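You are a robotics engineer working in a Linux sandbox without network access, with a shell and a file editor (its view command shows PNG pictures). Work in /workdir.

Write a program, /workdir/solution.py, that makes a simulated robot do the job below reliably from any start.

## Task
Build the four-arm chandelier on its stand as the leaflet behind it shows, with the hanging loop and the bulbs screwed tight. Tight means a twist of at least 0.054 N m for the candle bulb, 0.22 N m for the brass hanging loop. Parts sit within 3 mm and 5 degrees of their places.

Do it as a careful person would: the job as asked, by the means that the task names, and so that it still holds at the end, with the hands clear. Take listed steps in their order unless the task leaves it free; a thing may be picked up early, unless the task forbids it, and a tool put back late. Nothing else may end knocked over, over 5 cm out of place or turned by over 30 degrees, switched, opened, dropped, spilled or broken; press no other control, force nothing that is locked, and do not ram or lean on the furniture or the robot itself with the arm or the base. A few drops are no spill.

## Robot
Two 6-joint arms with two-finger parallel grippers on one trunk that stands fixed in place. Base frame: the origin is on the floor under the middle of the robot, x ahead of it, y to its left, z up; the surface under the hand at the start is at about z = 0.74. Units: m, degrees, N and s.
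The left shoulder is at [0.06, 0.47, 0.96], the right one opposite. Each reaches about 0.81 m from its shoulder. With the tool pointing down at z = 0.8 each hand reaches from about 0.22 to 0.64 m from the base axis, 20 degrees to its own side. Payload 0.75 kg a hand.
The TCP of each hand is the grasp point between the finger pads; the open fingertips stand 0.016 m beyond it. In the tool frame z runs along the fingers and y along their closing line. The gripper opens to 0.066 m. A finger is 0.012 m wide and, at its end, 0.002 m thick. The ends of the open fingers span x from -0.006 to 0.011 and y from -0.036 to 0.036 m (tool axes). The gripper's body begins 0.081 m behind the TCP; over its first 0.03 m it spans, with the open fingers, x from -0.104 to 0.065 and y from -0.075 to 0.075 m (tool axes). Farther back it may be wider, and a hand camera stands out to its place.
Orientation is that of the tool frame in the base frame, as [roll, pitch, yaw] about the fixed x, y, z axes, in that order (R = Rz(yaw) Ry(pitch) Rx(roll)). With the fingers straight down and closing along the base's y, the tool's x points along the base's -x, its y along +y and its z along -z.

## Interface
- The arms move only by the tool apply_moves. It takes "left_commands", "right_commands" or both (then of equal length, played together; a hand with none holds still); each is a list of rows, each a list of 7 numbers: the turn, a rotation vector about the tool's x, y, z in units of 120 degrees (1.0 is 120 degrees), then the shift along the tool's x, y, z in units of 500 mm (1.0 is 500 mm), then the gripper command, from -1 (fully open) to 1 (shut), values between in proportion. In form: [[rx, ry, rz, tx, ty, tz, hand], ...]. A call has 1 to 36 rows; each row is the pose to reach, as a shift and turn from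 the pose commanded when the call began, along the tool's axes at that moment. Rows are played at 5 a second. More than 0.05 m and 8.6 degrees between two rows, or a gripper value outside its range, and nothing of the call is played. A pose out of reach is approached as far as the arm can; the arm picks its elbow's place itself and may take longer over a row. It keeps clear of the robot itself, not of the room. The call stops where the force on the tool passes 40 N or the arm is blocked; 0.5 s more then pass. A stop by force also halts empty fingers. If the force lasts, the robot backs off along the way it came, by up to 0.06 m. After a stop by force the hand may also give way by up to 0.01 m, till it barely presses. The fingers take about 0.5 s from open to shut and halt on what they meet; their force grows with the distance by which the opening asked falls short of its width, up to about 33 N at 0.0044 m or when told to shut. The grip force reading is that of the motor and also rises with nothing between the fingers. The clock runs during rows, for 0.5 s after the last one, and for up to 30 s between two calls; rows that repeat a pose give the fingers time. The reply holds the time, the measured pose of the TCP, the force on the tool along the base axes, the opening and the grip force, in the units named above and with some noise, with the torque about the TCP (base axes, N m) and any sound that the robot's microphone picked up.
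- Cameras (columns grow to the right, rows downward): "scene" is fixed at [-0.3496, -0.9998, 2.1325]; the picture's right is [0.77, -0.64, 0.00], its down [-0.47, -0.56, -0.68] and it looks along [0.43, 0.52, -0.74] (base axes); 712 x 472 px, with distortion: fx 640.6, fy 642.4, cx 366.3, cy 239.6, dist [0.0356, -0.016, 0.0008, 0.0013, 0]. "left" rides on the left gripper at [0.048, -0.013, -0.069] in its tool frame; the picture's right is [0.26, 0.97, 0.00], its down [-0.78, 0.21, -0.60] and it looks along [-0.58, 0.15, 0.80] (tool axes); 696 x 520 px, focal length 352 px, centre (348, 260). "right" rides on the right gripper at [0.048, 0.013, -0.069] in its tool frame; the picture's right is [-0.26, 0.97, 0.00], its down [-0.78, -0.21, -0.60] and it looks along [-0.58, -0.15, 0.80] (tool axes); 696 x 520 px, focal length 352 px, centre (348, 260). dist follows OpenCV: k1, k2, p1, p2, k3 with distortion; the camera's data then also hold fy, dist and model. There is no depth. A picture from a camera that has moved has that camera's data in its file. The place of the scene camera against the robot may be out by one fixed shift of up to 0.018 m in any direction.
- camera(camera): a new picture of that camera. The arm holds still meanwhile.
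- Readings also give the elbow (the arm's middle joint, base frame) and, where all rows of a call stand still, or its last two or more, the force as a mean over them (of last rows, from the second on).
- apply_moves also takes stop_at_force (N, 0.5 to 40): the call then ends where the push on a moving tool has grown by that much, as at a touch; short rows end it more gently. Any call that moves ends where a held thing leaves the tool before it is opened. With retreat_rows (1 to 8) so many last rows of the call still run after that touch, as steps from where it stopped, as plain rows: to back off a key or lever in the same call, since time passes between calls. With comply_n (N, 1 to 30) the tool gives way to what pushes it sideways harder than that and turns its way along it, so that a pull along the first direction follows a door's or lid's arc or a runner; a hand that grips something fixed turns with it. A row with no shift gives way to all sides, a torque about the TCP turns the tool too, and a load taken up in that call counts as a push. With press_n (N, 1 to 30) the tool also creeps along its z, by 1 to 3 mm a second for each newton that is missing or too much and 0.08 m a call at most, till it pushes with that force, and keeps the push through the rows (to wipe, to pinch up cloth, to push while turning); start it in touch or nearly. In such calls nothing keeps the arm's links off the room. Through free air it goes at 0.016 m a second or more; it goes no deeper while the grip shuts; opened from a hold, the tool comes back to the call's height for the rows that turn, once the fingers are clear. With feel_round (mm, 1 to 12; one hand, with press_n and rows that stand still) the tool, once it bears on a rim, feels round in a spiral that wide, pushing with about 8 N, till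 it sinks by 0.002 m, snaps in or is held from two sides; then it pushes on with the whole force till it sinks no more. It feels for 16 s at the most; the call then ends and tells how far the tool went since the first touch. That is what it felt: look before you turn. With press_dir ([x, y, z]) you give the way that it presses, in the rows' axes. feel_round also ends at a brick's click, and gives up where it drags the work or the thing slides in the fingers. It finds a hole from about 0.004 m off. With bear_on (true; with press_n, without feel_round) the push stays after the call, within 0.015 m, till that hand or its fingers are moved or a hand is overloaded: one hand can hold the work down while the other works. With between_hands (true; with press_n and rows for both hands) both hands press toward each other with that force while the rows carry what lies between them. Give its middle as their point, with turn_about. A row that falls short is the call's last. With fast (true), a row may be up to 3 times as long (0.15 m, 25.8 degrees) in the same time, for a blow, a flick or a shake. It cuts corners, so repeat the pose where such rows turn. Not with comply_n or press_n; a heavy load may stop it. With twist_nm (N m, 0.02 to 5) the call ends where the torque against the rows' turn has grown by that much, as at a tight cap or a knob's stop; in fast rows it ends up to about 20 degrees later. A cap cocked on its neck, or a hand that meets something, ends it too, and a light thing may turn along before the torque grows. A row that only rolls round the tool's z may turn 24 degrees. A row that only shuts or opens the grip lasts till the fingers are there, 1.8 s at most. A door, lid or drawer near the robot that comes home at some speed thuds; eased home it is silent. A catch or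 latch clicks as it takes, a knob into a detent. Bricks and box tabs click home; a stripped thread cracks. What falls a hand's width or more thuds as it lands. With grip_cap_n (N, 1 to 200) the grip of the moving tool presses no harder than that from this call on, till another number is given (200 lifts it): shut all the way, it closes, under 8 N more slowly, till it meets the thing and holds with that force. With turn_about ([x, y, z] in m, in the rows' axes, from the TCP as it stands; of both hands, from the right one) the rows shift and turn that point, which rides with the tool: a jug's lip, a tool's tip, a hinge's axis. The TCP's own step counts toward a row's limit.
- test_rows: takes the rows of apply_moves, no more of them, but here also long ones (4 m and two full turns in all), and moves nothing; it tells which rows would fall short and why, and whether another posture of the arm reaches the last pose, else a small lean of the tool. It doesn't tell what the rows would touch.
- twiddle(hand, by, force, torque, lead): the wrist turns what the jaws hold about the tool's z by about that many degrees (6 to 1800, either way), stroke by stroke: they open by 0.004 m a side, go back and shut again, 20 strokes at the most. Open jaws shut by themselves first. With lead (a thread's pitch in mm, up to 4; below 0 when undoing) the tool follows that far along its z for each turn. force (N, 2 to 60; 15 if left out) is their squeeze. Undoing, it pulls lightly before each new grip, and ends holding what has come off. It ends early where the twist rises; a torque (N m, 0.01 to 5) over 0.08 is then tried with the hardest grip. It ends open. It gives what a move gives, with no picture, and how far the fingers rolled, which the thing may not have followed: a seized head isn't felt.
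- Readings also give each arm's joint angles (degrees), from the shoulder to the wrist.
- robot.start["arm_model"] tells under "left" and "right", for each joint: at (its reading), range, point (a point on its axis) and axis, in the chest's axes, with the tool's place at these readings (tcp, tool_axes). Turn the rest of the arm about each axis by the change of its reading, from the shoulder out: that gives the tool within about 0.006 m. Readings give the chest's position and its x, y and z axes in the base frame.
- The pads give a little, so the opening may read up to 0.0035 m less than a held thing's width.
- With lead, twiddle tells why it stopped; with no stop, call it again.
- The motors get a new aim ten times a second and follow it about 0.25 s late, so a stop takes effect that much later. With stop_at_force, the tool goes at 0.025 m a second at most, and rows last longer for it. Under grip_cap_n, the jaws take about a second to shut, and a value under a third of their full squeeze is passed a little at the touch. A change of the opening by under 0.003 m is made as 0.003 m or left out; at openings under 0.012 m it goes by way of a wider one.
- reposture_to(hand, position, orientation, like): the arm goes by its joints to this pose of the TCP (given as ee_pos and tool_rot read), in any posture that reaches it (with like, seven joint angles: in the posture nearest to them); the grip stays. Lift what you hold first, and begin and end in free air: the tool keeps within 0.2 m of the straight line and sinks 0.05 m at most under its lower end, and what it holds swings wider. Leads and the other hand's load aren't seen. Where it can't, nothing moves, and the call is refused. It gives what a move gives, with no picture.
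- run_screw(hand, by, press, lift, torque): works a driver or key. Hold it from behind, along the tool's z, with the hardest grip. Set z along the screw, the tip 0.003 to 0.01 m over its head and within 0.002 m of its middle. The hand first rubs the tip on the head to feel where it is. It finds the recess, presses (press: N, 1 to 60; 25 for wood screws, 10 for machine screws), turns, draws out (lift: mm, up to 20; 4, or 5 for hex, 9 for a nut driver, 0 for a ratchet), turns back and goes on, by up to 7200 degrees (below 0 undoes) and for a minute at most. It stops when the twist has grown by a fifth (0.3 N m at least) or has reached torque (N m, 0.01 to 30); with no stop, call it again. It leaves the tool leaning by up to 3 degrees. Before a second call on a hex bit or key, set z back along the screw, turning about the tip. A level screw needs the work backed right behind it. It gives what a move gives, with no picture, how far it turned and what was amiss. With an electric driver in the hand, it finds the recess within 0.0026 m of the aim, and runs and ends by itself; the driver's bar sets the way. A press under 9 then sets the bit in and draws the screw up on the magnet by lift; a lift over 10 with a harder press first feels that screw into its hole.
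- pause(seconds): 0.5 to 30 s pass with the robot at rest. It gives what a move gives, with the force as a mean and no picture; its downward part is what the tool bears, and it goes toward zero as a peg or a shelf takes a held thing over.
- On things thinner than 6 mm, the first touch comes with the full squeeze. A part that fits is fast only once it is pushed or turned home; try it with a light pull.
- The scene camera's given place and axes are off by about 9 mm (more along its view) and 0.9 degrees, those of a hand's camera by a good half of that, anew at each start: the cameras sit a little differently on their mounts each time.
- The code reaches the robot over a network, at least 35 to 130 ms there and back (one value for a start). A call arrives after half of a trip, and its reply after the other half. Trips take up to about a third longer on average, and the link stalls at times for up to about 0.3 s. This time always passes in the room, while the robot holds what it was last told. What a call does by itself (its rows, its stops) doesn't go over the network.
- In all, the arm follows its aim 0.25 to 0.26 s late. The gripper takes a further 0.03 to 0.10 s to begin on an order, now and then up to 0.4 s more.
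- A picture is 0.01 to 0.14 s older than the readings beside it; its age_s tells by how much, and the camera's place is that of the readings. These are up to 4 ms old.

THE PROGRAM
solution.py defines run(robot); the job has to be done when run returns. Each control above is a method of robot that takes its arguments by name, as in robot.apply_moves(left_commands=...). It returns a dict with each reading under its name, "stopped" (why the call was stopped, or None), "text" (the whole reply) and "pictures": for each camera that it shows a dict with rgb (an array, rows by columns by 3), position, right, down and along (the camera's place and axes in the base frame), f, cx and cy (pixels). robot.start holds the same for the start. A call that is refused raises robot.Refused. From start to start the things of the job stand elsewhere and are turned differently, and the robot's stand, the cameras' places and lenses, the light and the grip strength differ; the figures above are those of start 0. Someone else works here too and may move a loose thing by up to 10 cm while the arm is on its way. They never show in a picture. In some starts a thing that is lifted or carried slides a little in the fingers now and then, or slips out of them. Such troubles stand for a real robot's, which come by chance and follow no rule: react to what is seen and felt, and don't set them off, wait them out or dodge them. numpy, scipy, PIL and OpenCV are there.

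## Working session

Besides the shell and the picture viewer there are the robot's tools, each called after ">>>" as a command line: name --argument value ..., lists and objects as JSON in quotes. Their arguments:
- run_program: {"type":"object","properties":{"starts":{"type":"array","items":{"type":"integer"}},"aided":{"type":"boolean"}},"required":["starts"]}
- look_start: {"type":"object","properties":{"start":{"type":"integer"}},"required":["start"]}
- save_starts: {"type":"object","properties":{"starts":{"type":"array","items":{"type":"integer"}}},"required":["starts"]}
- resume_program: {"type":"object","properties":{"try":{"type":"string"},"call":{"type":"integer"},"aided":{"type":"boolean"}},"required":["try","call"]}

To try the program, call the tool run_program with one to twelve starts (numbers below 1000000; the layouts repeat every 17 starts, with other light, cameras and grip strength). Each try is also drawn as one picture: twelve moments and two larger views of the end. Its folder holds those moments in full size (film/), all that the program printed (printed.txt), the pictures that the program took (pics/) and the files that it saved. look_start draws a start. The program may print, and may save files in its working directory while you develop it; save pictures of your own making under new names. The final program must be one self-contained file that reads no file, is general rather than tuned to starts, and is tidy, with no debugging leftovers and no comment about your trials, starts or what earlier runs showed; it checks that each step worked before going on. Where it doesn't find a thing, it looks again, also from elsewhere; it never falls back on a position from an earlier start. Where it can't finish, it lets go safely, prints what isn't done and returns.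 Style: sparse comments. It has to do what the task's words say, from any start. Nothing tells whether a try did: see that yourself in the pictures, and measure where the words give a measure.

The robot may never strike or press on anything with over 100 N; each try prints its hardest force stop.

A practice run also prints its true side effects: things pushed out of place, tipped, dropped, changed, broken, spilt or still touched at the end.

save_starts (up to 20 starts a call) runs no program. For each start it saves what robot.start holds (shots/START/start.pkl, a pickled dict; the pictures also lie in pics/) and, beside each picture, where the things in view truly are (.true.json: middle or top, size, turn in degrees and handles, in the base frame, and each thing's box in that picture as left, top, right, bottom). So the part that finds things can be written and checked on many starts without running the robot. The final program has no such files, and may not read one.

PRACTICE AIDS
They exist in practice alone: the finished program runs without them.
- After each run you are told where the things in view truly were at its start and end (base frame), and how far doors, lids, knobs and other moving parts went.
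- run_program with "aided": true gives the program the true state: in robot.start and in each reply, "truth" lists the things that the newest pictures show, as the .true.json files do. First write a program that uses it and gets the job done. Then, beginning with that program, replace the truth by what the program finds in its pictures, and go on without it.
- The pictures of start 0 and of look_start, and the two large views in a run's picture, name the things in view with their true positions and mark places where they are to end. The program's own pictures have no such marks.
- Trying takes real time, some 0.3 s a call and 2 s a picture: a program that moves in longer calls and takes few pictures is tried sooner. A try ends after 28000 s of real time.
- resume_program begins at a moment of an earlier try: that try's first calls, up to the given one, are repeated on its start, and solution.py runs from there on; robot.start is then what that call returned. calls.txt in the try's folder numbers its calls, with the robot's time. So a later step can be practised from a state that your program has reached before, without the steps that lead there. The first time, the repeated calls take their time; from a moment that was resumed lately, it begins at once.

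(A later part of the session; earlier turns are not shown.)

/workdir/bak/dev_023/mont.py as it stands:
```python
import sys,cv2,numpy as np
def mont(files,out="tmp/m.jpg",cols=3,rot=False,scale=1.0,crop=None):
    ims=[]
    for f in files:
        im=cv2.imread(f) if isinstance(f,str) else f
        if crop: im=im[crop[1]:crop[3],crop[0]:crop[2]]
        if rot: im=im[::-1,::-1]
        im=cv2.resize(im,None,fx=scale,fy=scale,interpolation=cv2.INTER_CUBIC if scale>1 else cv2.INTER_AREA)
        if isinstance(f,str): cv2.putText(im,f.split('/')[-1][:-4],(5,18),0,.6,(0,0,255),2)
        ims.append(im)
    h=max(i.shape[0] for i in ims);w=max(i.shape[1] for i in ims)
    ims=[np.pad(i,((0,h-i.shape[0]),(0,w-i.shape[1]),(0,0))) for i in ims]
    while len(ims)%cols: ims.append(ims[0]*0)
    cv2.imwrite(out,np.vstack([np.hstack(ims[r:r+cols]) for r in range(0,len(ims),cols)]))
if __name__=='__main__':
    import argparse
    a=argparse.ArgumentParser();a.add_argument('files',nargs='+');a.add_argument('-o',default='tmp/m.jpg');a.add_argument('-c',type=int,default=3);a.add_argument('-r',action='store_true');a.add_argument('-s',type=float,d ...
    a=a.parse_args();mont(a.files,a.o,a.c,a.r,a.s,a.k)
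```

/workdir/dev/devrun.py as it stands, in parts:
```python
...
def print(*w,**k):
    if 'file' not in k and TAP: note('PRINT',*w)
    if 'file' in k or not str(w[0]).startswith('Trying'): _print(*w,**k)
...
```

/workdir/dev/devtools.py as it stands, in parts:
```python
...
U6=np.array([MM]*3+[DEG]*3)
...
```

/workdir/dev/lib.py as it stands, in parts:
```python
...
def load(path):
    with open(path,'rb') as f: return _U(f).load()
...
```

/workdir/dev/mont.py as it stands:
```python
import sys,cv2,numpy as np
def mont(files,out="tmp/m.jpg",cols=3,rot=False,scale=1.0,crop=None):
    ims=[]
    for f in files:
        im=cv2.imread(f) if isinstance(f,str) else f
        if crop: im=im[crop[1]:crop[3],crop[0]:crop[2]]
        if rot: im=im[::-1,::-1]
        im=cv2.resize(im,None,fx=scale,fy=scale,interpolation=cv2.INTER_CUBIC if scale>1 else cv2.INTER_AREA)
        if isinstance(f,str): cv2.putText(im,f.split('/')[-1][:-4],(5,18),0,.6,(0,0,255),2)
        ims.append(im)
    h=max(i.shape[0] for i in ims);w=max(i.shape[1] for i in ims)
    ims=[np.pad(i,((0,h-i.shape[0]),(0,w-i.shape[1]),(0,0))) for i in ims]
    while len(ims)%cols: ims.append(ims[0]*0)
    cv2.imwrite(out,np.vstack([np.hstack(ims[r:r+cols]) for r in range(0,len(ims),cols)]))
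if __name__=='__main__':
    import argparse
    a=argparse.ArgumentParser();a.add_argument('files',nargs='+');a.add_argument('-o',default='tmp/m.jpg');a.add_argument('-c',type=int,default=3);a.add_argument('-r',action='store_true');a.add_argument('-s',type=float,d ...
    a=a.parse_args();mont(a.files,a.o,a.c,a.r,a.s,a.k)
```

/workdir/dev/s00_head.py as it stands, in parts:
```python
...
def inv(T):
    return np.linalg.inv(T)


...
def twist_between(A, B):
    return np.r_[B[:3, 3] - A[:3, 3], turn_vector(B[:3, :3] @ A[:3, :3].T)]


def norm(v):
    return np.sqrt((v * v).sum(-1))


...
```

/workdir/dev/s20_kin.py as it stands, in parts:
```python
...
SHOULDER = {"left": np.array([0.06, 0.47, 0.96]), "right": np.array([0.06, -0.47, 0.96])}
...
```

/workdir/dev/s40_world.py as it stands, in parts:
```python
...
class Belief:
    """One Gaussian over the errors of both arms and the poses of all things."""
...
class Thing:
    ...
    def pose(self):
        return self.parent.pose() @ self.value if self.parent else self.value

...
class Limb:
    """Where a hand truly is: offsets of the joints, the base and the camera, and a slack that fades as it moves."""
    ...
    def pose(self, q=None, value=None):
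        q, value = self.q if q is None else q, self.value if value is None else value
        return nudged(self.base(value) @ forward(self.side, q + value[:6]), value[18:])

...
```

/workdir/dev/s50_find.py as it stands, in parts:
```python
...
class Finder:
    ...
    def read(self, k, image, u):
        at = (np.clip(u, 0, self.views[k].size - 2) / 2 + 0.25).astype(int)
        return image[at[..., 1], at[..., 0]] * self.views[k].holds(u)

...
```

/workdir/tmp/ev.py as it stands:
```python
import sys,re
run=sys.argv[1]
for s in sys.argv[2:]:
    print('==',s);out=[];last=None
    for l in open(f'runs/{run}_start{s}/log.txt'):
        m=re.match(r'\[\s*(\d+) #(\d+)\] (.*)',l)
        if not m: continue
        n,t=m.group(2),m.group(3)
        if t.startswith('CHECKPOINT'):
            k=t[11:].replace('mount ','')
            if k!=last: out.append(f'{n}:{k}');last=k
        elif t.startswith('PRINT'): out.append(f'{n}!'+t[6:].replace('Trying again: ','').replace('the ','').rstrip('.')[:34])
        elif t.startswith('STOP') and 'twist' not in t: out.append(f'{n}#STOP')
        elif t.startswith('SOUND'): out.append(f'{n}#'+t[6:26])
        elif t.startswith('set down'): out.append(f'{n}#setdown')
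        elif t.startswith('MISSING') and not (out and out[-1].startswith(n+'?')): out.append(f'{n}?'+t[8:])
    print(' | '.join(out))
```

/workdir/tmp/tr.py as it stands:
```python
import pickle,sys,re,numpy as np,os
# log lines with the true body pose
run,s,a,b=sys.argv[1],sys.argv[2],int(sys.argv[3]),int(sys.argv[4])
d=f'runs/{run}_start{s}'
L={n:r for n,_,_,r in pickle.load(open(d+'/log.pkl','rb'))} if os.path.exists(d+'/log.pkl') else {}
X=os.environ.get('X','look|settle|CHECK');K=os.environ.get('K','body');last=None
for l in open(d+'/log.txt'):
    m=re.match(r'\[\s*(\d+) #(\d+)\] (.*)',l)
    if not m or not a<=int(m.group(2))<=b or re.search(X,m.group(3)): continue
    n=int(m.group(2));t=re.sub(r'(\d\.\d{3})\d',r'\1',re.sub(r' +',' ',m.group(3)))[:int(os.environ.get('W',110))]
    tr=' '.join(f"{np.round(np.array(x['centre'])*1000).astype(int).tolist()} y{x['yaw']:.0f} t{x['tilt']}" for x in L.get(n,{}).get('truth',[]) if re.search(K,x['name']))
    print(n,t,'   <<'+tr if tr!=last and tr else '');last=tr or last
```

```bash
cd /workdir; export OMP_NUM_THREADS=1 OPENBLAS_NUM_THREADS=1; K='body' W=170 python tmp/tr.py 026 15 70 170; echo ------; K='body' W=170 python tmp/tr.py 026 10 80 125
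```

```text
71 watch pan 0.763 [ 0.2 0.1 -0.2 -0.3 0.2 0.2] 
73 down pan height -0.000 drop 0 
76 rests pan 0 0.748 [-0.4 -0.1 0.2 -0.1 0.3 0. ] 
76 plan pan right cost 3.315 take 0.000 grip 4 put 
78 grasp pan support 0.746 moved [ 0.1 0.3 -0.1 -0.1 -0.1 0. ] 
81 shut 0.001 width 0.053 for 0.054 
83 watch pan 0.757 [ 0.3 -0. 0.8 -0.3 0.1 -0.2] 
83 deliver pan right 3.316 put 
86 watch pan 0.751 [ 0.1 0. -0.1 -0. 0.3 0. ] 
88 down pan height -0.001 drop 0 
91 rests pan 0 0.767 [ 0.9 -0.4 0. 0.2 0.5 -0. ] 
91 drag 0.180 right 14.781 turn 44.006 yaw to be 1.068 
93 grasp body support 0.836 moved [-0.4 0.4 -0. 0. 0. -0.2] 
99 shut 0.001 width 0.009 for 0.009 
100 STOP apply_moves {} stopped in row 3 (right hand): the force on the tool passed its limit at 40 N (the readings are from after the stop); the commanded pose is now the me 
109 found body [ 0.496 -0.021 0.752] lean 0.300 yaw -42 score 0.780 
109 berth [ 0.361 -0.153 0.752] from [ 0.496 -0.021 0.752] cost 1.525 
109 plan baluster right cost 3.337 take 0.000 grip 11 put 
111 grasp baluster support 0.763 moved [-0. 0.1 0.1 0. -0.1 0. ] 
119 shut 0.002 width 0.045 for 0.045 
121 watch baluster 0.745 [ 0.6 -0.2 0.3 0.8 0. 0.3] 
121 deliver baluster right 3.339 put 
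124 watch baluster 0.719 [-0.1 -0.1 0. 0.1 -0.3 -0.1] 
126 down baluster height -0.000 drop 0 
129 rests baluster 0 0.708 [-0.9 3.1 0.1 0.2 0.5 0. ] 
129 drag 0.097 right 14.845 turn 43.354 yaw to be 1.522 
131 grasp body support 0.882 moved [-0.5 0.4 -0. 0. 0.1 -0.2] 
134 shut 0.000 width 0.009 for 0.009 
135 STOP apply_moves {} stopped in row 3 (right hand): the force on the tool passed its limit at 40 N (the readings are from after the stop); the commanded pose is now the me 
145 found body [ 0.493 -0.024 0.752] lean 0.400 yaw -42 score 0.720 
145 berth [ 0.361 -0.153 0.752] from [ 0.493 -0.024 0.752] cost 1.107 
145 drag 0.061 right 14.768 turn 43.411 yaw to be 1.520 
148 grasp body support 0.884 moved [-0.6 0.1 -0. 0. 0. -0.3] 
151 shut 0.000 width 0.009 for 0.009 
152 STOP apply_moves {} stopped in row 4 (right hand): the force on the tool passed its limit at 40 N (the readings are from after the stop); the commanded pose is now the me 
162 found body [ 0.488 -0.028 0.752] lean 0.300 yaw -41 score 0.780 
162 berth [ 0.361 -0.153 0.752] from [ 0.488 -0.028 0.752] cost 1.093 
162 drag 0.060 right 14.745 turn 42.256 yaw to be 1.518 
165 grasp body support 0.874 moved [ 0. 0.3 -0. 0. 0. -0. ] 
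168 shut 0.000 width 0.009 for 0.009 
170 lag [-0.002 -0.006 -0. ] 
------
81 down pan height -0.000 drop 0    <<[495, -55, 848] y-90 t0
84 rests pan 0 0.730 [ 0.9 0.2 -0. 0.4 0.7 -0. ] 
84 drag 0.060 right 14.748 turn -44.015 yaw to be -89.017 
86 grasp body support 0.840 moved [-0. 0. -0. -0. 0. -0.1] 
95 shut 0.003 width 0.009 for 0.009 
96 STOP apply_moves {} stopped in row 4 (right hand): the force on the tool passed its limit at 40 N (the readings are from after the stop); the commanded pose is now the me    <<[487, -53, 848] y-83 t0
106 found body [ 0.489 -0.056 0.752] lean 0.400 yaw -38 score 0.710 
106 berth [ 0.362 -0.163 0.752] from [ 0.489 -0.056 0.752] cost 0.966 
106 drag 0.059 right 14.650 turn 38.919 yaw to be 0.512 
109 grasp body support 0.869 moved [ 0.1 -0. -0. -0. 0. 0.1] 
114 shut 0.001 width 0.009 for 0.009 
115 STOP apply_moves {} stopped in row 33 (right hand): the held thing left the tool; the commanded pose is now the measured one | t: 270.1 left_ee_pos: [0.244, 0.429, 1.056]    <<[395, -125, 848] y-35 t0
124 found body [ 0.397 -0.127 0.752] lean 0.300 yaw 10 score 0.830 
124 berth [ 0.362 -0.158 0.752] from [ 0.397 -0.127 0.752] cost 0.611 
124 drag 0.000 right 0.349 turn -8.961 yaw to be 0.972 
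```

```bash
cd /workdir; export OMP_NUM_THREADS=1 OPENBLAS_NUM_THREADS=1; cat tmp/c2.py; python tmp/c2.py 026_start10 93 97; python tmp/c2.py 026_start10 112 116; grep -h -A1 "drag" runs/02[3-6]_*/log.txt | grep -c drag; for f in runs/02[2-6]_*/log.txt; do echo $f $(grep -E "drag|STOP|lag \[" $f | grep -A1 drag | grep -v '^--' | sed -E 's/.*\] (drag|STOP|lag).*(row [0-9]+).*/\1 \2/; s/.*\] drag [0-9.]+ (right|left) ([0-9]+).* turn (-?[0-9]+).*/D(\1 \2 t\3)/; s/.*\] lag.*/ok/' | tr '\n' ' '); done
```

```text
import pickle,sys,numpy as np
L=pickle.load(open(f'/workdir/runs/{sys.argv[1]}/log.pkl','rb'))
for n,name,kw,r in L:
    if int(sys.argv[2])<=n<=int(sys.argv[3]):
        s=kw.get('camera') or kw.get('hand') or ('left' if 'left_commands' in kw else 'right')
        if name=='camera': print(n,name,s);continue
        print(n,name[:5],s,len(kw.get(s+'_commands',[])),np.round(r[s+'_ee_pos'],4),np.round(r[s+'_joint angles'],1).tolist(),'F',r[s+'_ft_force'],'M',r[s+'_wrist_torque'],'w',r[s+'_width'],(r['stopped'] or '')[:40],r.get('sound') or '')
93 apply right 2 [ 0.4975 -0.0558  0.876 ] [47.3, 51.3, 0.0, 44.9, -12.3, 74.8, 51.5] F [-19.7, -21.5, -0.9] M [0.2, 0.04, 0.02] w 0.0203  
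94 apply right 2 [ 0.4966 -0.0575  0.8734] [47.3, 51.3, 0.0, 45.3, -12.4, 74.9, 51.7] F [-17.0, -19.1, -2.1] M [0.27, -0.11, 0.05] w 0.0203  
95 apply right 2 [ 0.4969 -0.056   0.8739] [47.4, 51.3, 0.0, 45.2, -12.3, 74.8, 51.8] F [3.9, 6.0, 5.6] M [-0.23, 0.27, -0.08] w 0.0096  
96 apply right 36 [ 0.4878 -0.0544  0.874 ] [48.1, 49.6, 0.0, 48.3, -12.3, 73.3, 54.0] F [-23.4, -22.3, -6.2] M [0.04, -0.25, 0.01] w 0.0095 stopped in row 4 (right hand): the force 
97 apply right 4 [ 0.4926 -0.0556  0.8761] [47.7, 49.6, 0.0, 48.1, -12.5, 72.9, 54.1] F [10.1, 12.3, -4.2] M [-0.21, 0.22, -0.07] w 0.0215  
112 apply right 2 [ 0.4885 -0.055   0.8754] [47.5, 48.5, 0.0, 50.2, -10.9, 71.4, 44.4] F [-11.9, -11.1, 0.5] M [-0.23, 0.07, -0.06] w 0.0196  
113 apply right 2 [ 0.4898 -0.0544  0.8756] [47.5, 48.6, 0.0, 49.9, -10.9, 71.3, 44.4] F [-18.3, -19.5, -1.2] M [-0.11, 0.03, -0.04] w 0.0196  
114 apply right 2 [ 0.4901 -0.054   0.8756] [47.5, 48.6, 0.0, 49.9, -10.9, 71.1, 44.4] F [-4.4, -3.6, 5.0] M [-0.29, 0.21, -0.06] w 0.0096  
115 apply right 36 [ 0.3806 -0.1431  0.8733] [46.5, 19.2, 0.0, 102.3, -2.9, 44.9, 8.6] F [-5.3, -4.8, -0.8] M [0.15, -0.24, 0.07] w 0.0 stopped in row 33 (right hand): the held 
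116 apply right 4 [ 0.3816 -0.1428  0.8741] [46.5, 19.1, 0.0, 102.2, -3.2, 44.9, 8.8] F [3.2, 2.6, -5.6] M [-0.23, 0.14, 0.06] w 0.0221  
24
runs/024_start2/log.txt
runs/025_start0/log.txt D(right 0 t-13) ok
runs/025_start11/log.txt D(right 14 t36) ok
runs/025_start2/log.txt D(right 29 t-4) ok
runs/025_start5/log.txt D(right 14 t-24) ok
runs/026_start1/log.txt D(right 14 t44) ok
runs/026_start10/log.txt D(right 14 t-44) STOP row 4 D(right 14 t38) STOP row 33 D(right 0 t-8) ok
runs/026_start13/log.txt D(right 14 t-44) STOP row 4 D(right 14 t-44) STOP row 4
runs/026_start14/log.txt D(right 14 t-42) ok
runs/026_start15/log.txt D(right 14 t44) STOP row 3 D(right 14 t43) STOP row 3 D(right 14 t43) STOP row 4 D(right 14 t42) ok
runs/026_start16/log.txt D(right 0 t9) ok
runs/026_start3/log.txt D(right 14 t-42) ok
runs/026_start4/log.txt D(right 14 t-43) ok
runs/026_start6/log.txt D(right 14 t-28) ok
runs/026_start7/log.txt D(right 14 t-42) ok
runs/026_start8/log.txt D(right 14 t41) ok D(right 0 t32) ok
runs/026_start9/log.txt D(right 43 t33) ok D(right 0 t13) ok
```

```bash
cd /workdir; export OMP_NUM_THREADS=1 OPENBLAS_NUM_THREADS=1; cat > tmp/fq.py <<'E'
import pickle,glob,numpy as np
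R=[]
for f in glob.glob('runs/02[3-6]_*/log.pkl'):
    for n,name,kw,r in pickle.load(open(f,'rb')):
        if name!='apply_moves': continue
        s='left' if 'left_commands' in kw else 'right'
        R.append((r[s+'_joint angles'][3],np.linalg.norm(r[s+'_ft_force']),bool(r['stopped'] and '40 N' in r['stopped'])))
R=np.array(R)
for a in range(15,125,5):
    k=(R[:,0]>=a)&(R[:,0]<a+5)
    if k.any(): print(a,k.sum(),np.percentile(R[k,1],[50,90,99,100]).round(),int(R[k,2].sum()))
E
python tmp/fq.py; K='zzz' W=200 python tmp/tr.py 026 4 95 135;echo; K='plate|pan' W=150 python tmp/tr.py 026 1 70 92 | cut -c1-260
```

```text
15 7 [12. 17. 18. 19.] 0
20 4 [25. 26. 27. 27.] 0
25 28 [26. 32. 34. 34.] 0
30 110 [27. 35. 38. 39.] 0
35 127 [24. 32. 35. 38.] 0
40 347 [20. 30. 34. 36.] 2
45 498 [16. 29. 32. 33.] 3
50 450 [16. 26. 30. 34.] 2
55 494 [14. 25. 30. 33.] 1
60 299 [16. 24. 28. 29.] 1
65 404 [10. 21. 28. 31.] 0
70 424 [16. 20. 23. 24.] 0
75 427 [13. 19. 23. 33.] 0
80 623 [ 8. 18. 20. 22.] 0
85 319 [10. 17. 19. 34.] 0
90 417 [10. 16. 26. 29.] 2
95 456 [ 9. 16. 28. 34.] 2
100 378 [10. 16. 30. 33.] 7
105 298 [10. 16. 27. 28.] 1
110 476 [ 9. 13. 16. 25.] 0
115 583 [10. 12. 20. 29.] 2
120 241 [10. 12. 17. 25.] 1
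96 grasp pan support 0.753 moved [-0.1 0.3 0. 0. -0.1 -0. ] 
99 shut 0.001 width 0.052 for 0.054 
101 watch pan 0.754 [-2.1 -0.2 -1.2 0.2 -0.1 -0. ] 
101 deliver pan right 3.345 put 
103 watch pan 0.734 [ 0.1 -0. -0.1 0.1 0.2 0.1] 
105 down pan height 0.000 drop 0 
106 STOP apply_moves {} stopped in row 1 (right hand): the force on the tool passed its limit at 40 N (the readings are from after the stop); the commanded pose is now the measured one | t: 241.4 left_ee_ 
108 rests pan 0 0.781 [-0.3 -0.4 0.1 0.1 0.4 -0. ] 
108 plan pan right cost 3.461 take 0.014 grip 3 put 
111 grasp pan support 0.183 moved [ 0. 0. -0. 0. 0. 0.] 
111 PRINT Trying again: the pan is not where it was. 
118 found pan [ 0.28 -0.143 0.75 ] lean 32.900 yaw 3 score 0.470 
118 plan pan right cost 3.474 take 0.028 grip 2 put 
120 grasp pan support 0.713 moved [ 2.5 0.1 0. 0. 0.2 -0.5] 
123 shut 0.000 width 0.052 for 0.054 
125 watch pan 0.671 [-1.8 -0. -1. -0.3 -0.6 1.5] 
125 deliver pan right inf None 
125 set down pan 0.462 
129 PRINT Trying again: the pan cannot be brought to its place as it is held. 

71 down pan height -0.001 drop 0    <<[506, -537, 748] y11 t1 [378, -232, 759] y-30 t0 [480, -290, 759] y-90 t0 [558, -250, 759] y16 t0 [330, 80, 758] y-90 t0
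74 rests pan 0 0.741 [ 0.9 -1.5 -1. 1.3 -0.4 -0.7]    <<[506, -537, 747] y11 t0 [378, -232, 759] y-30 t0 [480, -290, 759] y-90 t0 [558, -250, 759] y16 t0 [330, 80, 758] y-90 t0
74 plan pan right cost 3.351 take 0.000 grip 4 put 
76 grasp pan support 0.755 moved [ 1.1 -0.1 -0. -0.1 -0.1 0.1] 
80 shut 0.000 width 0.051 for 0.054    <<[506, -537, 747] y11 t0 [378, -233, 760] y-30 t1 [480, -290, 759] y-90 t0 [558, -250, 759] y16 t0 [330, 80, 758] y-90 t0
82 watch pan 0.767 [ 1.4 -0.3 -2.2 0.7 -0.7 -0.2]    <<[506, -537, 747] y11 t0 [378, -234, 786] y-30 t1 [480, -290, 759] y-90 t0 [558, -250, 759] y16 t0 [330, 80, 758] y-90 t0
82 deliver pan right inf None 
82 set down pan 0.385 
86 PRINT Trying again: the pan cannot be brought to its place as it is held.    <<[506, -537, 747] y11 t0 [364, -226, 759] y-62 t0 [480, -290, 759] y-90 t0 [558, -250, 759] y16 t0 [330, 80, 758] y-90 t0
92 found pan [ 0.368 -0.223 0.753] lean 4.100 yaw -5 score 0.770 
92 plan pan right cost 3.366 take 0.004 grip 4 put 
```

```bash
cd /workdir; export OMP_NUM_THREADS=1 OPENBLAS_NUM_THREADS=1; K='zzz' W=150 python tmp/tr.py 026 7 520 600; echo; python tmp/ev.py 026 6 8 7 13 4| cut -c1-900
```

```text
530 STOP apply_moves {'twist_nm': 0.12} stopped in row 2 (right hand): the torque grew by the amount asked; the commanded pose is now the measured one | t 
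530 stroke 0 turned 98.542 twist -0.075 free False z 0.979 
531  step 0.649 lag 2.975 q5 -23.441 0.004 [ 0.366 -0.153 0.98 ] 
532  step 0.804 lag 3.602 q5 -19.068 0.006 [ 0.366 -0.153 0.979] 
535 rests loop 0 0.752 [-0.3 0.3 1.5 2.4 0.3 12. ] 
535 plan pan right cost 0.164 take 0.053 grip 3 fit 
538 grasp pan support 0.782 moved [-1.3 0.3 0. 0.1 -0. -0.1] 
546 shut 0.008 width 0.064 for 0.054 
548 PRINT Trying again: the pan was not gripped well. 
548 plan pan right cost 0.001 take 0.001 grip 4 fit 
550 grasp pan support 0.774 moved [-0.1 -0.2 -0. -0. 0. -0.2] 
554 shut 0.000 width 0.053 for 0.054 
556 watch pan 0.739 [-0.8 -0.1 1.3 0.1 -0. -0.1] 
556 deliver pan right 0.000 fit 
558 watch pan 0.775 [ 9.3 0.1 -2.3 -0. 21.7 0.6] 
558 locate 0.099 
558 PRINT Trying again: the body is not where it was. 
564 found body [ 0.344 -0.156 0.752] lean 0.200 yaw -16 score 0.440 
564 MISSING pan 
564 deliver pan right 0.232 fit 
567 watch pan 0.786 [ 0. -0. -0.1 -0. -0. -0. ] 
567 locate 0.742 
569 watch pan 0.788 [ 0.1 0. -0.1 -0. 0.1 0. ] 
569 locate 0.710 
577 probe pan 0 miss 0.001 depth 0.011 off [0. 0.002] w -0.001 
578 sunk pan 0.838 depth 0.012 droop -0.395 off [-0. 0.001] w -0.001 
579 down pan height -0.001 drop 0 
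582 rests pan 0 0.760 [-0.3 -0.2 0.7 -0. -1. -0. ] 
582 plan pan right cost 0.182 take 0.070 grip 5 fit 
584 grasp pan support 0.766 moved [-0.2 0.1 0. 0. 0.1 -0.2] 
587 shut 0.001 width 0.052 for 0.054 
589 watch pan 0.743 [-0.3 -0.2 0.7 0.3 0.7 0.2] 
589 deliver pan right 0.101 fit 
591 watch pan 0.764 [-0.2 -0. 0.1 -0. -0.2 -0.1] 
591 locate 0.772 
593 watch pan 0.769 [-0. 0. 0. -0. -0.1 -0.1] 
593 locate 0.763 
595 probe pan 0 miss 0.000 depth 0.010 off [-0.001 0. ] w 0.000 
596 sunk pan 0.818 depth 0.010 droop 0.216 off [-0.001 0.001] w 0.000 
597 down pan height -0.001 drop 0 
600 rests pan 0 0.795 [-0.8 1. -0. 0.4 -0.1 0. ] 
600 plan pan right cost 0.000 take 0.000 grip 4 fit 

== 6
28:body | 75:room | 89:arm 0 | 113:arm 1 | 150:arm 2 | 192:arm 3 | 232:plate 0 | 253:baluster 0 | 282:bead 0 | 307:loop 0 | 383:pan 0 | 409:pan 1 | 428:pan 2 | 451:pan 3 | 475:sleeve 0 | 505:sleeve 1 | 526:sleeve 2 | 571:sleeve 3 | 595:bulb 0 | 635:bulb 1
== 8
57:body | 123:room | 137:arm 0 | 183:arm 1 | 227:arm 2 | 269:arm 3 | 305:plate 0 | 325:baluster 0 | 349:bead 0 | 406:loop 0 | 486:pan 0 | 511:pan 1 | 533:pan 2 | 557:pan 3 | 585:sleeve 0 | 609:sleeve 1 | 628:sleeve 2 | 654:sleeve 3 | 678:bulb 0 | 717:bulb 1
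== 7
80:body | 99!pan is not where it was | 162:room | 177:arm 0 | 204:arm 1 | 246:arm 2 | 294:arm 3 | 334:plate 0 | 356:baluster 0 | 376:bead 0 | 420:loop 0 | 535:pan 0 | 548!pan was not gripped well | 558!body is not where it was | 564?pan | 582:pan 1 | 600:pan 2 | 624:pan 3 | 650:sleeve 0 | 670:sleeve 1 | 694:sleeve 2
== 13
28:body | 64#STOP | 79#STOP
== 4
28?pan | 54?pan | 80:body | 106#STOP | 111!pan is not where it was | 125#setdown | 129!pan cannot be brought to its place | 170:room | 170:arm 0 | 199:arm 1 | 263:arm 2 | 306:arm 3 | 351:plate 0 | 370:baluster 0 | 413:bead 0 | 462:loop 0 | 554:pan 0 | 583:pan 1 | 603:pan 2 | 628:pan 3 | 646:sleeve 0 | 670:sleeve 1 | 687!sleeve has slid in fingers | 728:sleeve 2
```

```bash
cd /workdir; export OMP_NUM_THREADS=1 OPENBLAS_NUM_THREADS=1; K='zzz' W=150 python tmp/tr.py 026 7 420 532; K='zzz' W=150 X='look' python tmp/tr.py 026 7 538 546; python dev/mont.py runs/026_start7/v_535.jpg runs/026_start7/v_558.jpg runs/026_start7/v_567.jpg runs/026_start7/v_538.jpg -c 2 -s 1
```

```text
420 rests bead 0 0.873 [ 0.9 0.9 4.5 -0.8 1.2 -0. ] 
420 plan loop left cost 4.183 take 0.058 grip 15 put 
423 grasp loop support 0.787 moved [ 0. 0.7 0. -0. -0. 0.6] 
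427 shut 0.000 width 0.036 for 0.036 
429 watch loop 0.772 [ 0.2 0.2 -0.7 -0.1 -0.9 1. ] 
429 deliver loop left 4.125 put 
431 watch loop 0.756 [ 0.1 -0.1 -0.2 -0.1 -0. -0.2] 
433 down loop height 0.002 drop 0 
436 rests loop 0 0.713 [ 0.9 -1.6 0.3 0.7 0.6 -0.8] 
436 plan loop right cost 1.877 take 1.877 grip 4 fit 
439 grasp loop support 0.641 moved [-0.1 -0.7 -0. 0.1 0. 0.5] 
445 shut 0.000 width 0.004 for 0.007 
447 watch loop 0.902 [-0.4 -0.4 0.1 0.6 -0.2 0.8] 
447 deliver loop right 0.003 fit 
449 watch loop 0.801 [ 0.3 0. -0.5 0.1 0.4 0.2] 
449 locate 0.840 
451 watch loop 0.769 [ 0.1 0. -0.4 0. 0.2 0. ] 
451 locate 0.842 
459 probe loop 0 miss 0.001 depth 0.006 off [-0. -0.] w 0.000 
460 sunk loop 0.815 depth 0.005 droop 0.419 off [-0.001 -0. ] w 0.000 
461 down loop height -0.002 drop 0 
469 stroke 0 turned 459.664 twist 0.116 free True z 0.980 
473 stroke 1 turned 639.077 twist 0.072 free True z 0.979 
477 stroke 2 turned 818.153 twist 0.039 free True z 0.979 
481 stroke 3 turned 997.679 twist 0.028 free True z 0.978 
485 stroke 4 turned 1176.735 twist 0.009 free True z 0.978 
489 stroke 5 turned 1355.924 twist 0.053 free True z 0.977 
493 stroke 6 turned 1535.239 twist 0.041 free True z 0.976 
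498 stroke 7 turned 1714.447 twist 0.049 free True z 0.977 
502 STOP apply_moves {'twist_nm': 0.12} stopped in row 22 (right hand): the torque grew by the amount asked; the commanded pose is now the measured one |  
502 stroke 8 turned 1817.952 twist -0.210 free False z 0.977 
503  step 0.239 lag 1.546 q5 84.992 0.004 [ 0.367 -0.155 0.977] 
504  step 0.264 lag 1.983 q5 89.555 0.004 [ 0.367 -0.155 0.977] 
505  step 0.311 lag 2.076 q5 94.462 0.004 [ 0.367 -0.155 0.977] 
506  step 0.390 lag 2.366 q5 99.171 0.004 [ 0.367 -0.155 0.977] 
507  step 0.452 lag 2.584 q5 103.954 0.004 [ 0.367 -0.155 0.977] 
510 rests loop 0 0.772 [ 0.4 0.6 3.1 -0.4 -0.1 2.1] 
513 grasp loop support 0.828 moved [-0.2 0.5 0.6 -0.1 0. -0.2] 
516 shut 0.000 width 0.004 for 0.005 
517 sunk loop 0.929 depth 0.007 droop 0.547 off [ 0.001 -0.001] w 0.000 
518 down loop height -0.003 drop 0 
530 STOP apply_moves {'twist_nm': 0.12} stopped in row 2 (right hand): the torque grew by the amount asked; the commanded pose is now the measured one | t 
530 stroke 0 turned 98.542 twist -0.075 free False z 0.979 
531  step 0.649 lag 2.975 q5 -23.441 0.004 [ 0.366 -0.153 0.98 ] 
532  step 0.804 lag 3.602 q5 -19.068 0.006 [ 0.366 -0.153 0.979] 
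538 grasp pan support 0.782 moved [-1.3 0.3 0. 0.1 -0. -0.1] 
540  settle [-2.953 0.956 -9.79 ] q [ 0.27 1.04 -0.15 -0.17 -0.17 0.17] 
541  settle [-3.553 0.661 -8.983] q [ 0.27 0.81 0.14 -0.16 -0.22 0.15] 
542  settle [-3.926 0.527 -8.462] q [ 0.28 0.83 -0.05 -0.23 0.18 0.14] 
543  settle [-3.741 0.857 -8.188] q [ 0.28 0.74 0.11 -0.12 -0.09 -0.04] 
544  settle [-3.938 0.953 -7.691] q [ 0.27 0.7 0.09 -0.04 0.04 -0.37] 
545  settle [-3.95 1.068 -7.604] q [ 0.26 0.65 0.19 0.05 -0.09 -0.44] 
546  settle [-4.144 0.657 -7.488] q [ 0.24 0.63 0.2 -0. 0.03 -0.52] 
546 shut 0.008 width 0.064 for 0.054 
```

View /workdir/tmp/m.jpg

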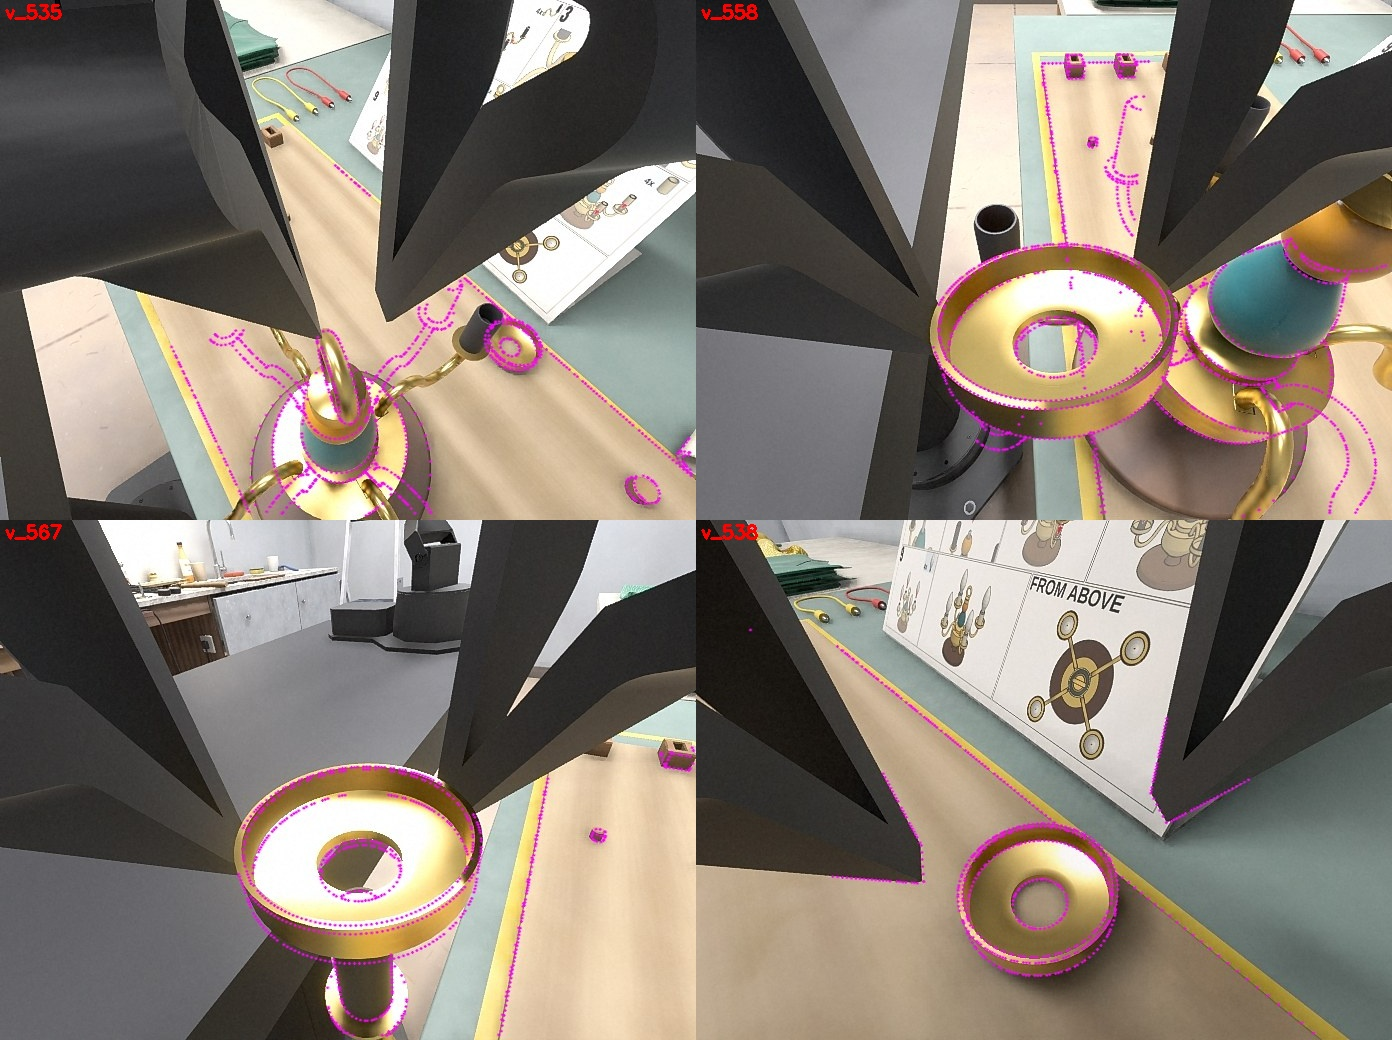

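```bash
cd /workdir/runs; for d in 026_*; do echo $d $(ls -l --time-style=+%H:%M:%S $d/log.txt | awk '{print $6}') first $(ls -ltr --time-style=+%H:%M:%S $d/b_*.pkl | head -1 | awk '{print $6}') last $(ls -lt --time-style=+%H:%M:%S $d/b_*.pkl | head -1 | awk '{print $6}') pics $(ls $d/b_*.pkl | wc -l) $(du -sm $d | cut -f1)MB $(tail -1 $d/log.txt | cut -c1-60); done; ls 026_start6 | grep -v -E '^(b|v|cp)_'; ls 026_start1 | grep -v -E '^(b|v|cp)_'; df -h /workdir | tail -1; free -m; cat 026_start6/printed.txt | tail -5
```

```text
026_start1 08:01:25 first 07:16:29 last 08:00:54 pics 167 241MB [ 930 #620] cpu 201.5272
026_start10 09:28:46 first 07:17:16 last 09:28:39 pics 314 478MB [2534 #1156] cpu 620.0662
026_start13 07:22:16 first 07:15:43 last 07:22:00 pics 25 35MB [ 168 #79] STOP apply_moves {} stopped in row 4 (right hand)
026_start14 08:09:39 first 07:15:39 last 08:11:15 pics 194 279MB [1122 #684] deliver loop right 3.5963 put
026_start15 08:42:21 first 07:15:45 last 08:42:18 pics 195 291MB [1330 #677] MISSING loop
026_start16 08:42:20 first 07:16:31 last 08:17:21 pics 239 355MB [ 930 #704] sunk arm 0.8182 depth 0.0212 droop -0.9869 off [
026_start3 10:33:21 first 07:17:17 last 10:33:14 pics 347 471MB [2700 #1191] cpu 670.3987
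026_start4 08:42:18 first 07:15:43 last 08:11:24 pics 200 321MB [1249 #765] locate 0.5335
026_start6 08:11:41 first 07:17:18 last 08:07:52 pics 166 250MB [1167 #676] step 0.3624 lag 1.6905 q5 35.4221 0.0338 [ 0.3
026_start7 08:42:20 first 07:16:35 last 08:11:55 pics 181 273MB [1238 #714] sunk sleeve 0.8902 depth 0.0101 droop 0.1608 off
026_start8 08:42:18 first 07:16:24 last 08:11:15 pics 181 252MB [1174 #717] plan bulb right cost 0.0000 take 0.0000 grip 7 f
026_start9 09:11:55 first 07:17:11 last 09:10:43 pics 313 460MB [2239 #817] cpu 1283.7722
log.txt
pics
printed.txt
solution.py
calls.txt
film
film.png
log.pkl
log.txt
pics
printed.txt
solution.py
/dev/vda        252G   11G   71G  14% /
               total        used        free      shared  buff/cache   available
Mem:            3984         366        3350          13         512        3618
Swap:              0           0           0
```

```bash
cd /workdir; export OMP_NUM_THREADS=1 OPENBLAS_NUM_THREADS=1; cat dev/s30_pic.py; cat tmp/rl2 | head -3; /usr/bin/time -f %MkB python -c "exec(open('dev/lib.py').read())"; /usr/bin/time -f %MkB python tmp/fd.py 026_start9; /usr/bin/time -f %MkB python dev/fake.py 3 | tail -2; dmesg 2>/dev/null | tail -5
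```

```text
# ---------------------------------------------------------------- pictures

def finger_distance(X, width):
    """Distance from points in the tool frame to the two wedge-shaped fingers."""
    back = 0.016 - X[..., 2]
    across = np.abs(X[..., 1]) - width / 2
    thick = np.minimum(0.0013 + 0.41 * back, 0.024)
    ahead = X[..., 0] - np.minimum(0.0083 + 0.21 * back + 0.5 * (back - 0.035).clip(0), 0.03)
    behind = -X[..., 0] - np.minimum(0.0015 + 0.33 * back, 0.026)
    return np.max([-back, -across, (across - thick) * 0.93, ahead * 0.9, behind * 0.95], axis=0)


class Picture:
    def __init__(self, data):
        self.rgb = data["rgb"]
        self.f, self.centre = data["f"], np.array([data["cx"], data["cy"]]) - 0.5
        self.size = np.array(self.rgb.shape[1::-1])
        image = cv2.GaussianBlur(self.rgb.astype(np.float32), (0, 0), 0.7)
        r, g, b = image.transpose(2, 0, 1)
        self.channels = np.dstack([(r + g + b) / 3, 1.2 * (r - g), 1.2 * ((r + g) / 2 - b)])
        self.gap_maps = None

    def gaps(self, u, normal):
        """Distance in pixels to the nearest edge that runs across each normal."""
        if self.gap_maps is None:
            gain = 1 / np.sqrt(self.channels[..., :1] + 25) / 8
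            dx, dy = (cv2.Sobel(self.channels, cv2.CV_32F, *d) * gain for d in ((1, 0), (0, 1)))
            xx, xy, yy = (dx * dx).sum(2), (dx * dy).sum(2), (dy * dy).sum(2)
            angle, strength = np.arctan2(2 * xy, xx - yy) / 2, np.sqrt(xx + yy) * 100
            edges = cv2.Canny((strength * np.cos(angle)).astype(np.int16), (strength * np.sin(angle)).astype(np.int16),
                              30, 55, L2gradient=True) > 0
            blanks = (~edges | (np.abs(wrap(angle / DEG - 15 * k, 180)) > 17) for k in range(12))
            self.gap_maps = np.array([cv2.convertScaleAbs(cv2.distanceTransform(b.astype(np.uint8), cv2.DIST_L2, 3), alpha=4)
                                      for b in blanks])
        bins = np.round(np.arctan2(normal[..., 1], normal[..., 0]) / DEG / 15).astype(int) % 12
        at = (np.clip(u, 0, self.size - 1) + 0.5).astype(int)
        return np.where(self.holds(u, 0), self.gap_maps[bins, at[..., 1], at[..., 0]] / 4, 99)

    def project(self, camera, X):
        Y = (X - camera[:3, 3]) @ camera[:3, :3]
        return Y[..., :2] / np.maximum(Y[..., 2:], 1e-3) * self.f + self.centre, Y[..., 2]

    def holds(self, u, margin=4):
        return ((u > margin) & (u < self.size - 1 - margin)).all(-1)

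    def sample(self, image, u):
        u = u.astype(np.float32)
        return cv2.remap(image, u[..., 0], u[..., 1], cv2.INTER_LINEAR, borderMode=cv2.BORDER_REPLICATE)

    def edges_near(self, u, normal, width):
        """Offset and weight of the best edge along each normal, within about width pixels."""
        radius = int(max(3, np.ceil(2.5 * width)))
        steps = np.arange(-2 * radius - 2, 2 * radius + 3) / 2
        line = u[:, None] + steps[:, None] * normal[:, None]
        side = normal[:, None, ::-1] * [1, -1]
        colour = sum(self.sample(self.channels, line + k * side) for k in (-1.5, 0, 1.5)) / 3
        strength = norm(colour[:, 4:] - colour[:, :-4]) / np.sqrt(colour[:, 2:-2, 0].clip(0) + 25) / 2
        before, here, after, steps = strength[:, :-2], strength[:, 1:-1], strength[:, 2:], steps[3:-3]
        merit = ((here >= after) & (here > before)) * np.minimum(here, 3) * np.exp(-0.5 * (steps / width) ** 2)
        best = np.arange(len(u)), merit.argmax(1)
        found = (merit[best] > 0) & self.holds(u, 2)
        between = (after - before)[best] / np.maximum((2 * here - before - after)[best], 1e-6) / 4
        return steps[best[1]] + between * found, np.clip(here[best] - 0.25, 0, 1) * found


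def hidden(points, eye, blockers):
    """Marches from each point to the eye; blockers are distance functions."""
    span = norm(eye - points)
    way = (eye - points) / span[:, None]
    gone = np.full(len(points), 1.2 * MM)
    blocked = np.zeros(len(points), bool)
    active = np.arange(len(points))
    for step in range(40):
        X = points[active] + way[active] * gone[active, None]
        d = np.min([distance(X) for distance in blockers], axis=0)
        blocked[active] = d < -0.35 * MM
        gone[active] += np.maximum(d, (0.8 + 0.1 * step) * MM)
        active = active[~blocked[active] & (gone[active] < span[active] - 0.01)]
        if not len(active):
            break
    return blocked


def spaced(u, normal, cell):
    """Indices that keep one point per cell and direction."""
    direction = np.round(np.arctan2(normal[:, 1], normal[:, 0]) / (np.pi / 2)).astype(int) % 4
    cells = (u // cell).astype(int)
    return np.unique((cells[:, 0] * 1000 + cells[:, 1]) * 4 + direction, return_index=True)[1]


def placed(shape, T):
    back = inv(T)
    return lambda X: shape.distance(apply(back, X))

025_start0
025_start11
025_start2bash: /usr/bin/time: No such file or directory
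bash: /usr/bin/time: No such file or directory
bash: /usr/bin/time: No such file or directory
```

```bash
cd /workdir; export OMP_NUM_THREADS=1 OPENBLAS_NUM_THREADS=1; cat > tmp/mt.py <<'E'
exec(open('dev/lib.py').read())
def rd(r,s): return pose(r[s+'_ee_pos'],Rotation.from_euler('xyz',r[s+'_tool_rot'],degrees=True).as_matrix())
def cam(p): return pose(p['position'],Rotation.from_matrix(np.array([p['right'],p['down'],p['along']]).T).as_matrix())
for n in (1,3,9,10):
    st=pickle.load(open(f'shots/{n}/start.pkl','rb'));L=pickle.load(open(f'runs/026_start{n}/log.pkl','rb'))
    for s in SHOULDER:
        M0=Limb(Belief(),s).mount;D=[];last=st
        for k,name,kw,r in L:
            if name=='camera':
                if kw['camera']==s: D.append(twist_between(M0,inv(rd(last,s))@cam(r['pictures'][s]))/U6)
            else: last=r
        print(n,s,'start',(twist_between(M0,inv(rd(st,s))@cam(st['pictures'][s]))/U6).round(2),'mean',np.mean(D,0).round(2),'sd',np.std(D,0).round(2))
print([k for k in L[3][3]],[r.keys() for _,n,_,r in L if n=='camera'][0])
print(st['pictures']['left']['position'],st['pictures']['left']['right'],st['left_ee_pos'],st['left_tool_rot'])
E
python tmp/mt.py
```

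```text
1 left start [ 0.34 -0.21 -0.24  0.02  0.07  0.07] mean [ 0.07 -0.08  0.06  0.01 -0.03  0.03] sd [0.26 0.22 0.19 0.07 0.07 0.04]
1 right start [-2.41 -0.42  2.27  0.06  0.04 -0.02] mean [-2.45 -0.6   2.23 -0.01 -0.03  0.04] sd [0.39 0.18 0.25 0.06 0.06 0.03]
3 left start [-0.02 -0.27  0.09  0.04 -0.06  0.05] mean [ 0.01 -0.08  0.04  0.02 -0.03  0.02] sd [0.21 0.23 0.19 0.06 0.07 0.04]
3 right start [ 0.34  0.22 -0.62  0.12 -0.01  0.  ] mean [ 0.09  0.05 -0.66  0.02 -0.02 -0.02] sd [0.25 0.2  0.29 0.07 0.07 0.05]
9 left start [ 0.26  0.22  0.22 -0.07  0.01  0.13] mean [ 0.27 -0.09 -0.01 -0.03 -0.03  0.09] sd [0.24 0.25 0.18 0.04 0.04 0.04]
9 right start [ 0.16 -0.09 -1.01 -0.07 -0.09  0.03] mean [ 0.01  0.07 -0.95 -0.01 -0.04  0.06] sd [0.32 0.2  0.18 0.04 0.04 0.04]
10 left start [-0.02  0.25 -0.02 -0.02 -0.09  0.12] mean [ 0.06 -0.02 -0.02 -0.02 -0.05  0.09] sd [0.22 0.21 0.21 0.07 0.08 0.04]
10 right start [-0.03 -0.11 -0.76  0.01 -0.09  0.11] mean [ 0.1   0.07 -0.65  0.02 -0.04  0.05] sd [0.26 0.19 0.22 0.08 0.08 0.05]
['stopped', 'text', 't', 'left_ee_pos', 'left_tool_rot', 'left_ft_force', 'left_wrist_torque', 'left_width', 'left_grip_force', 'left_joint angles', 'left_elbow', 'right_ee_pos', 'right_tool_rot', 'right_ft_force', 'right_wrist_torque', 'right_width', 'right_grip_force', 'right_joint angles', 'right_elbow', "left joints allow a turn about the tool's z of", 'chest position', 'chest axes', 'truth', 'pictures'] dict_keys(['stopped', 'text', 'taken', 'truth', 'pictures'])
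[0.237 0.047 1.141] [-0.254  0.967  0.013] [0.2839, 0.0601, 1.0717] [179.3, -0.4, 180.0]
```

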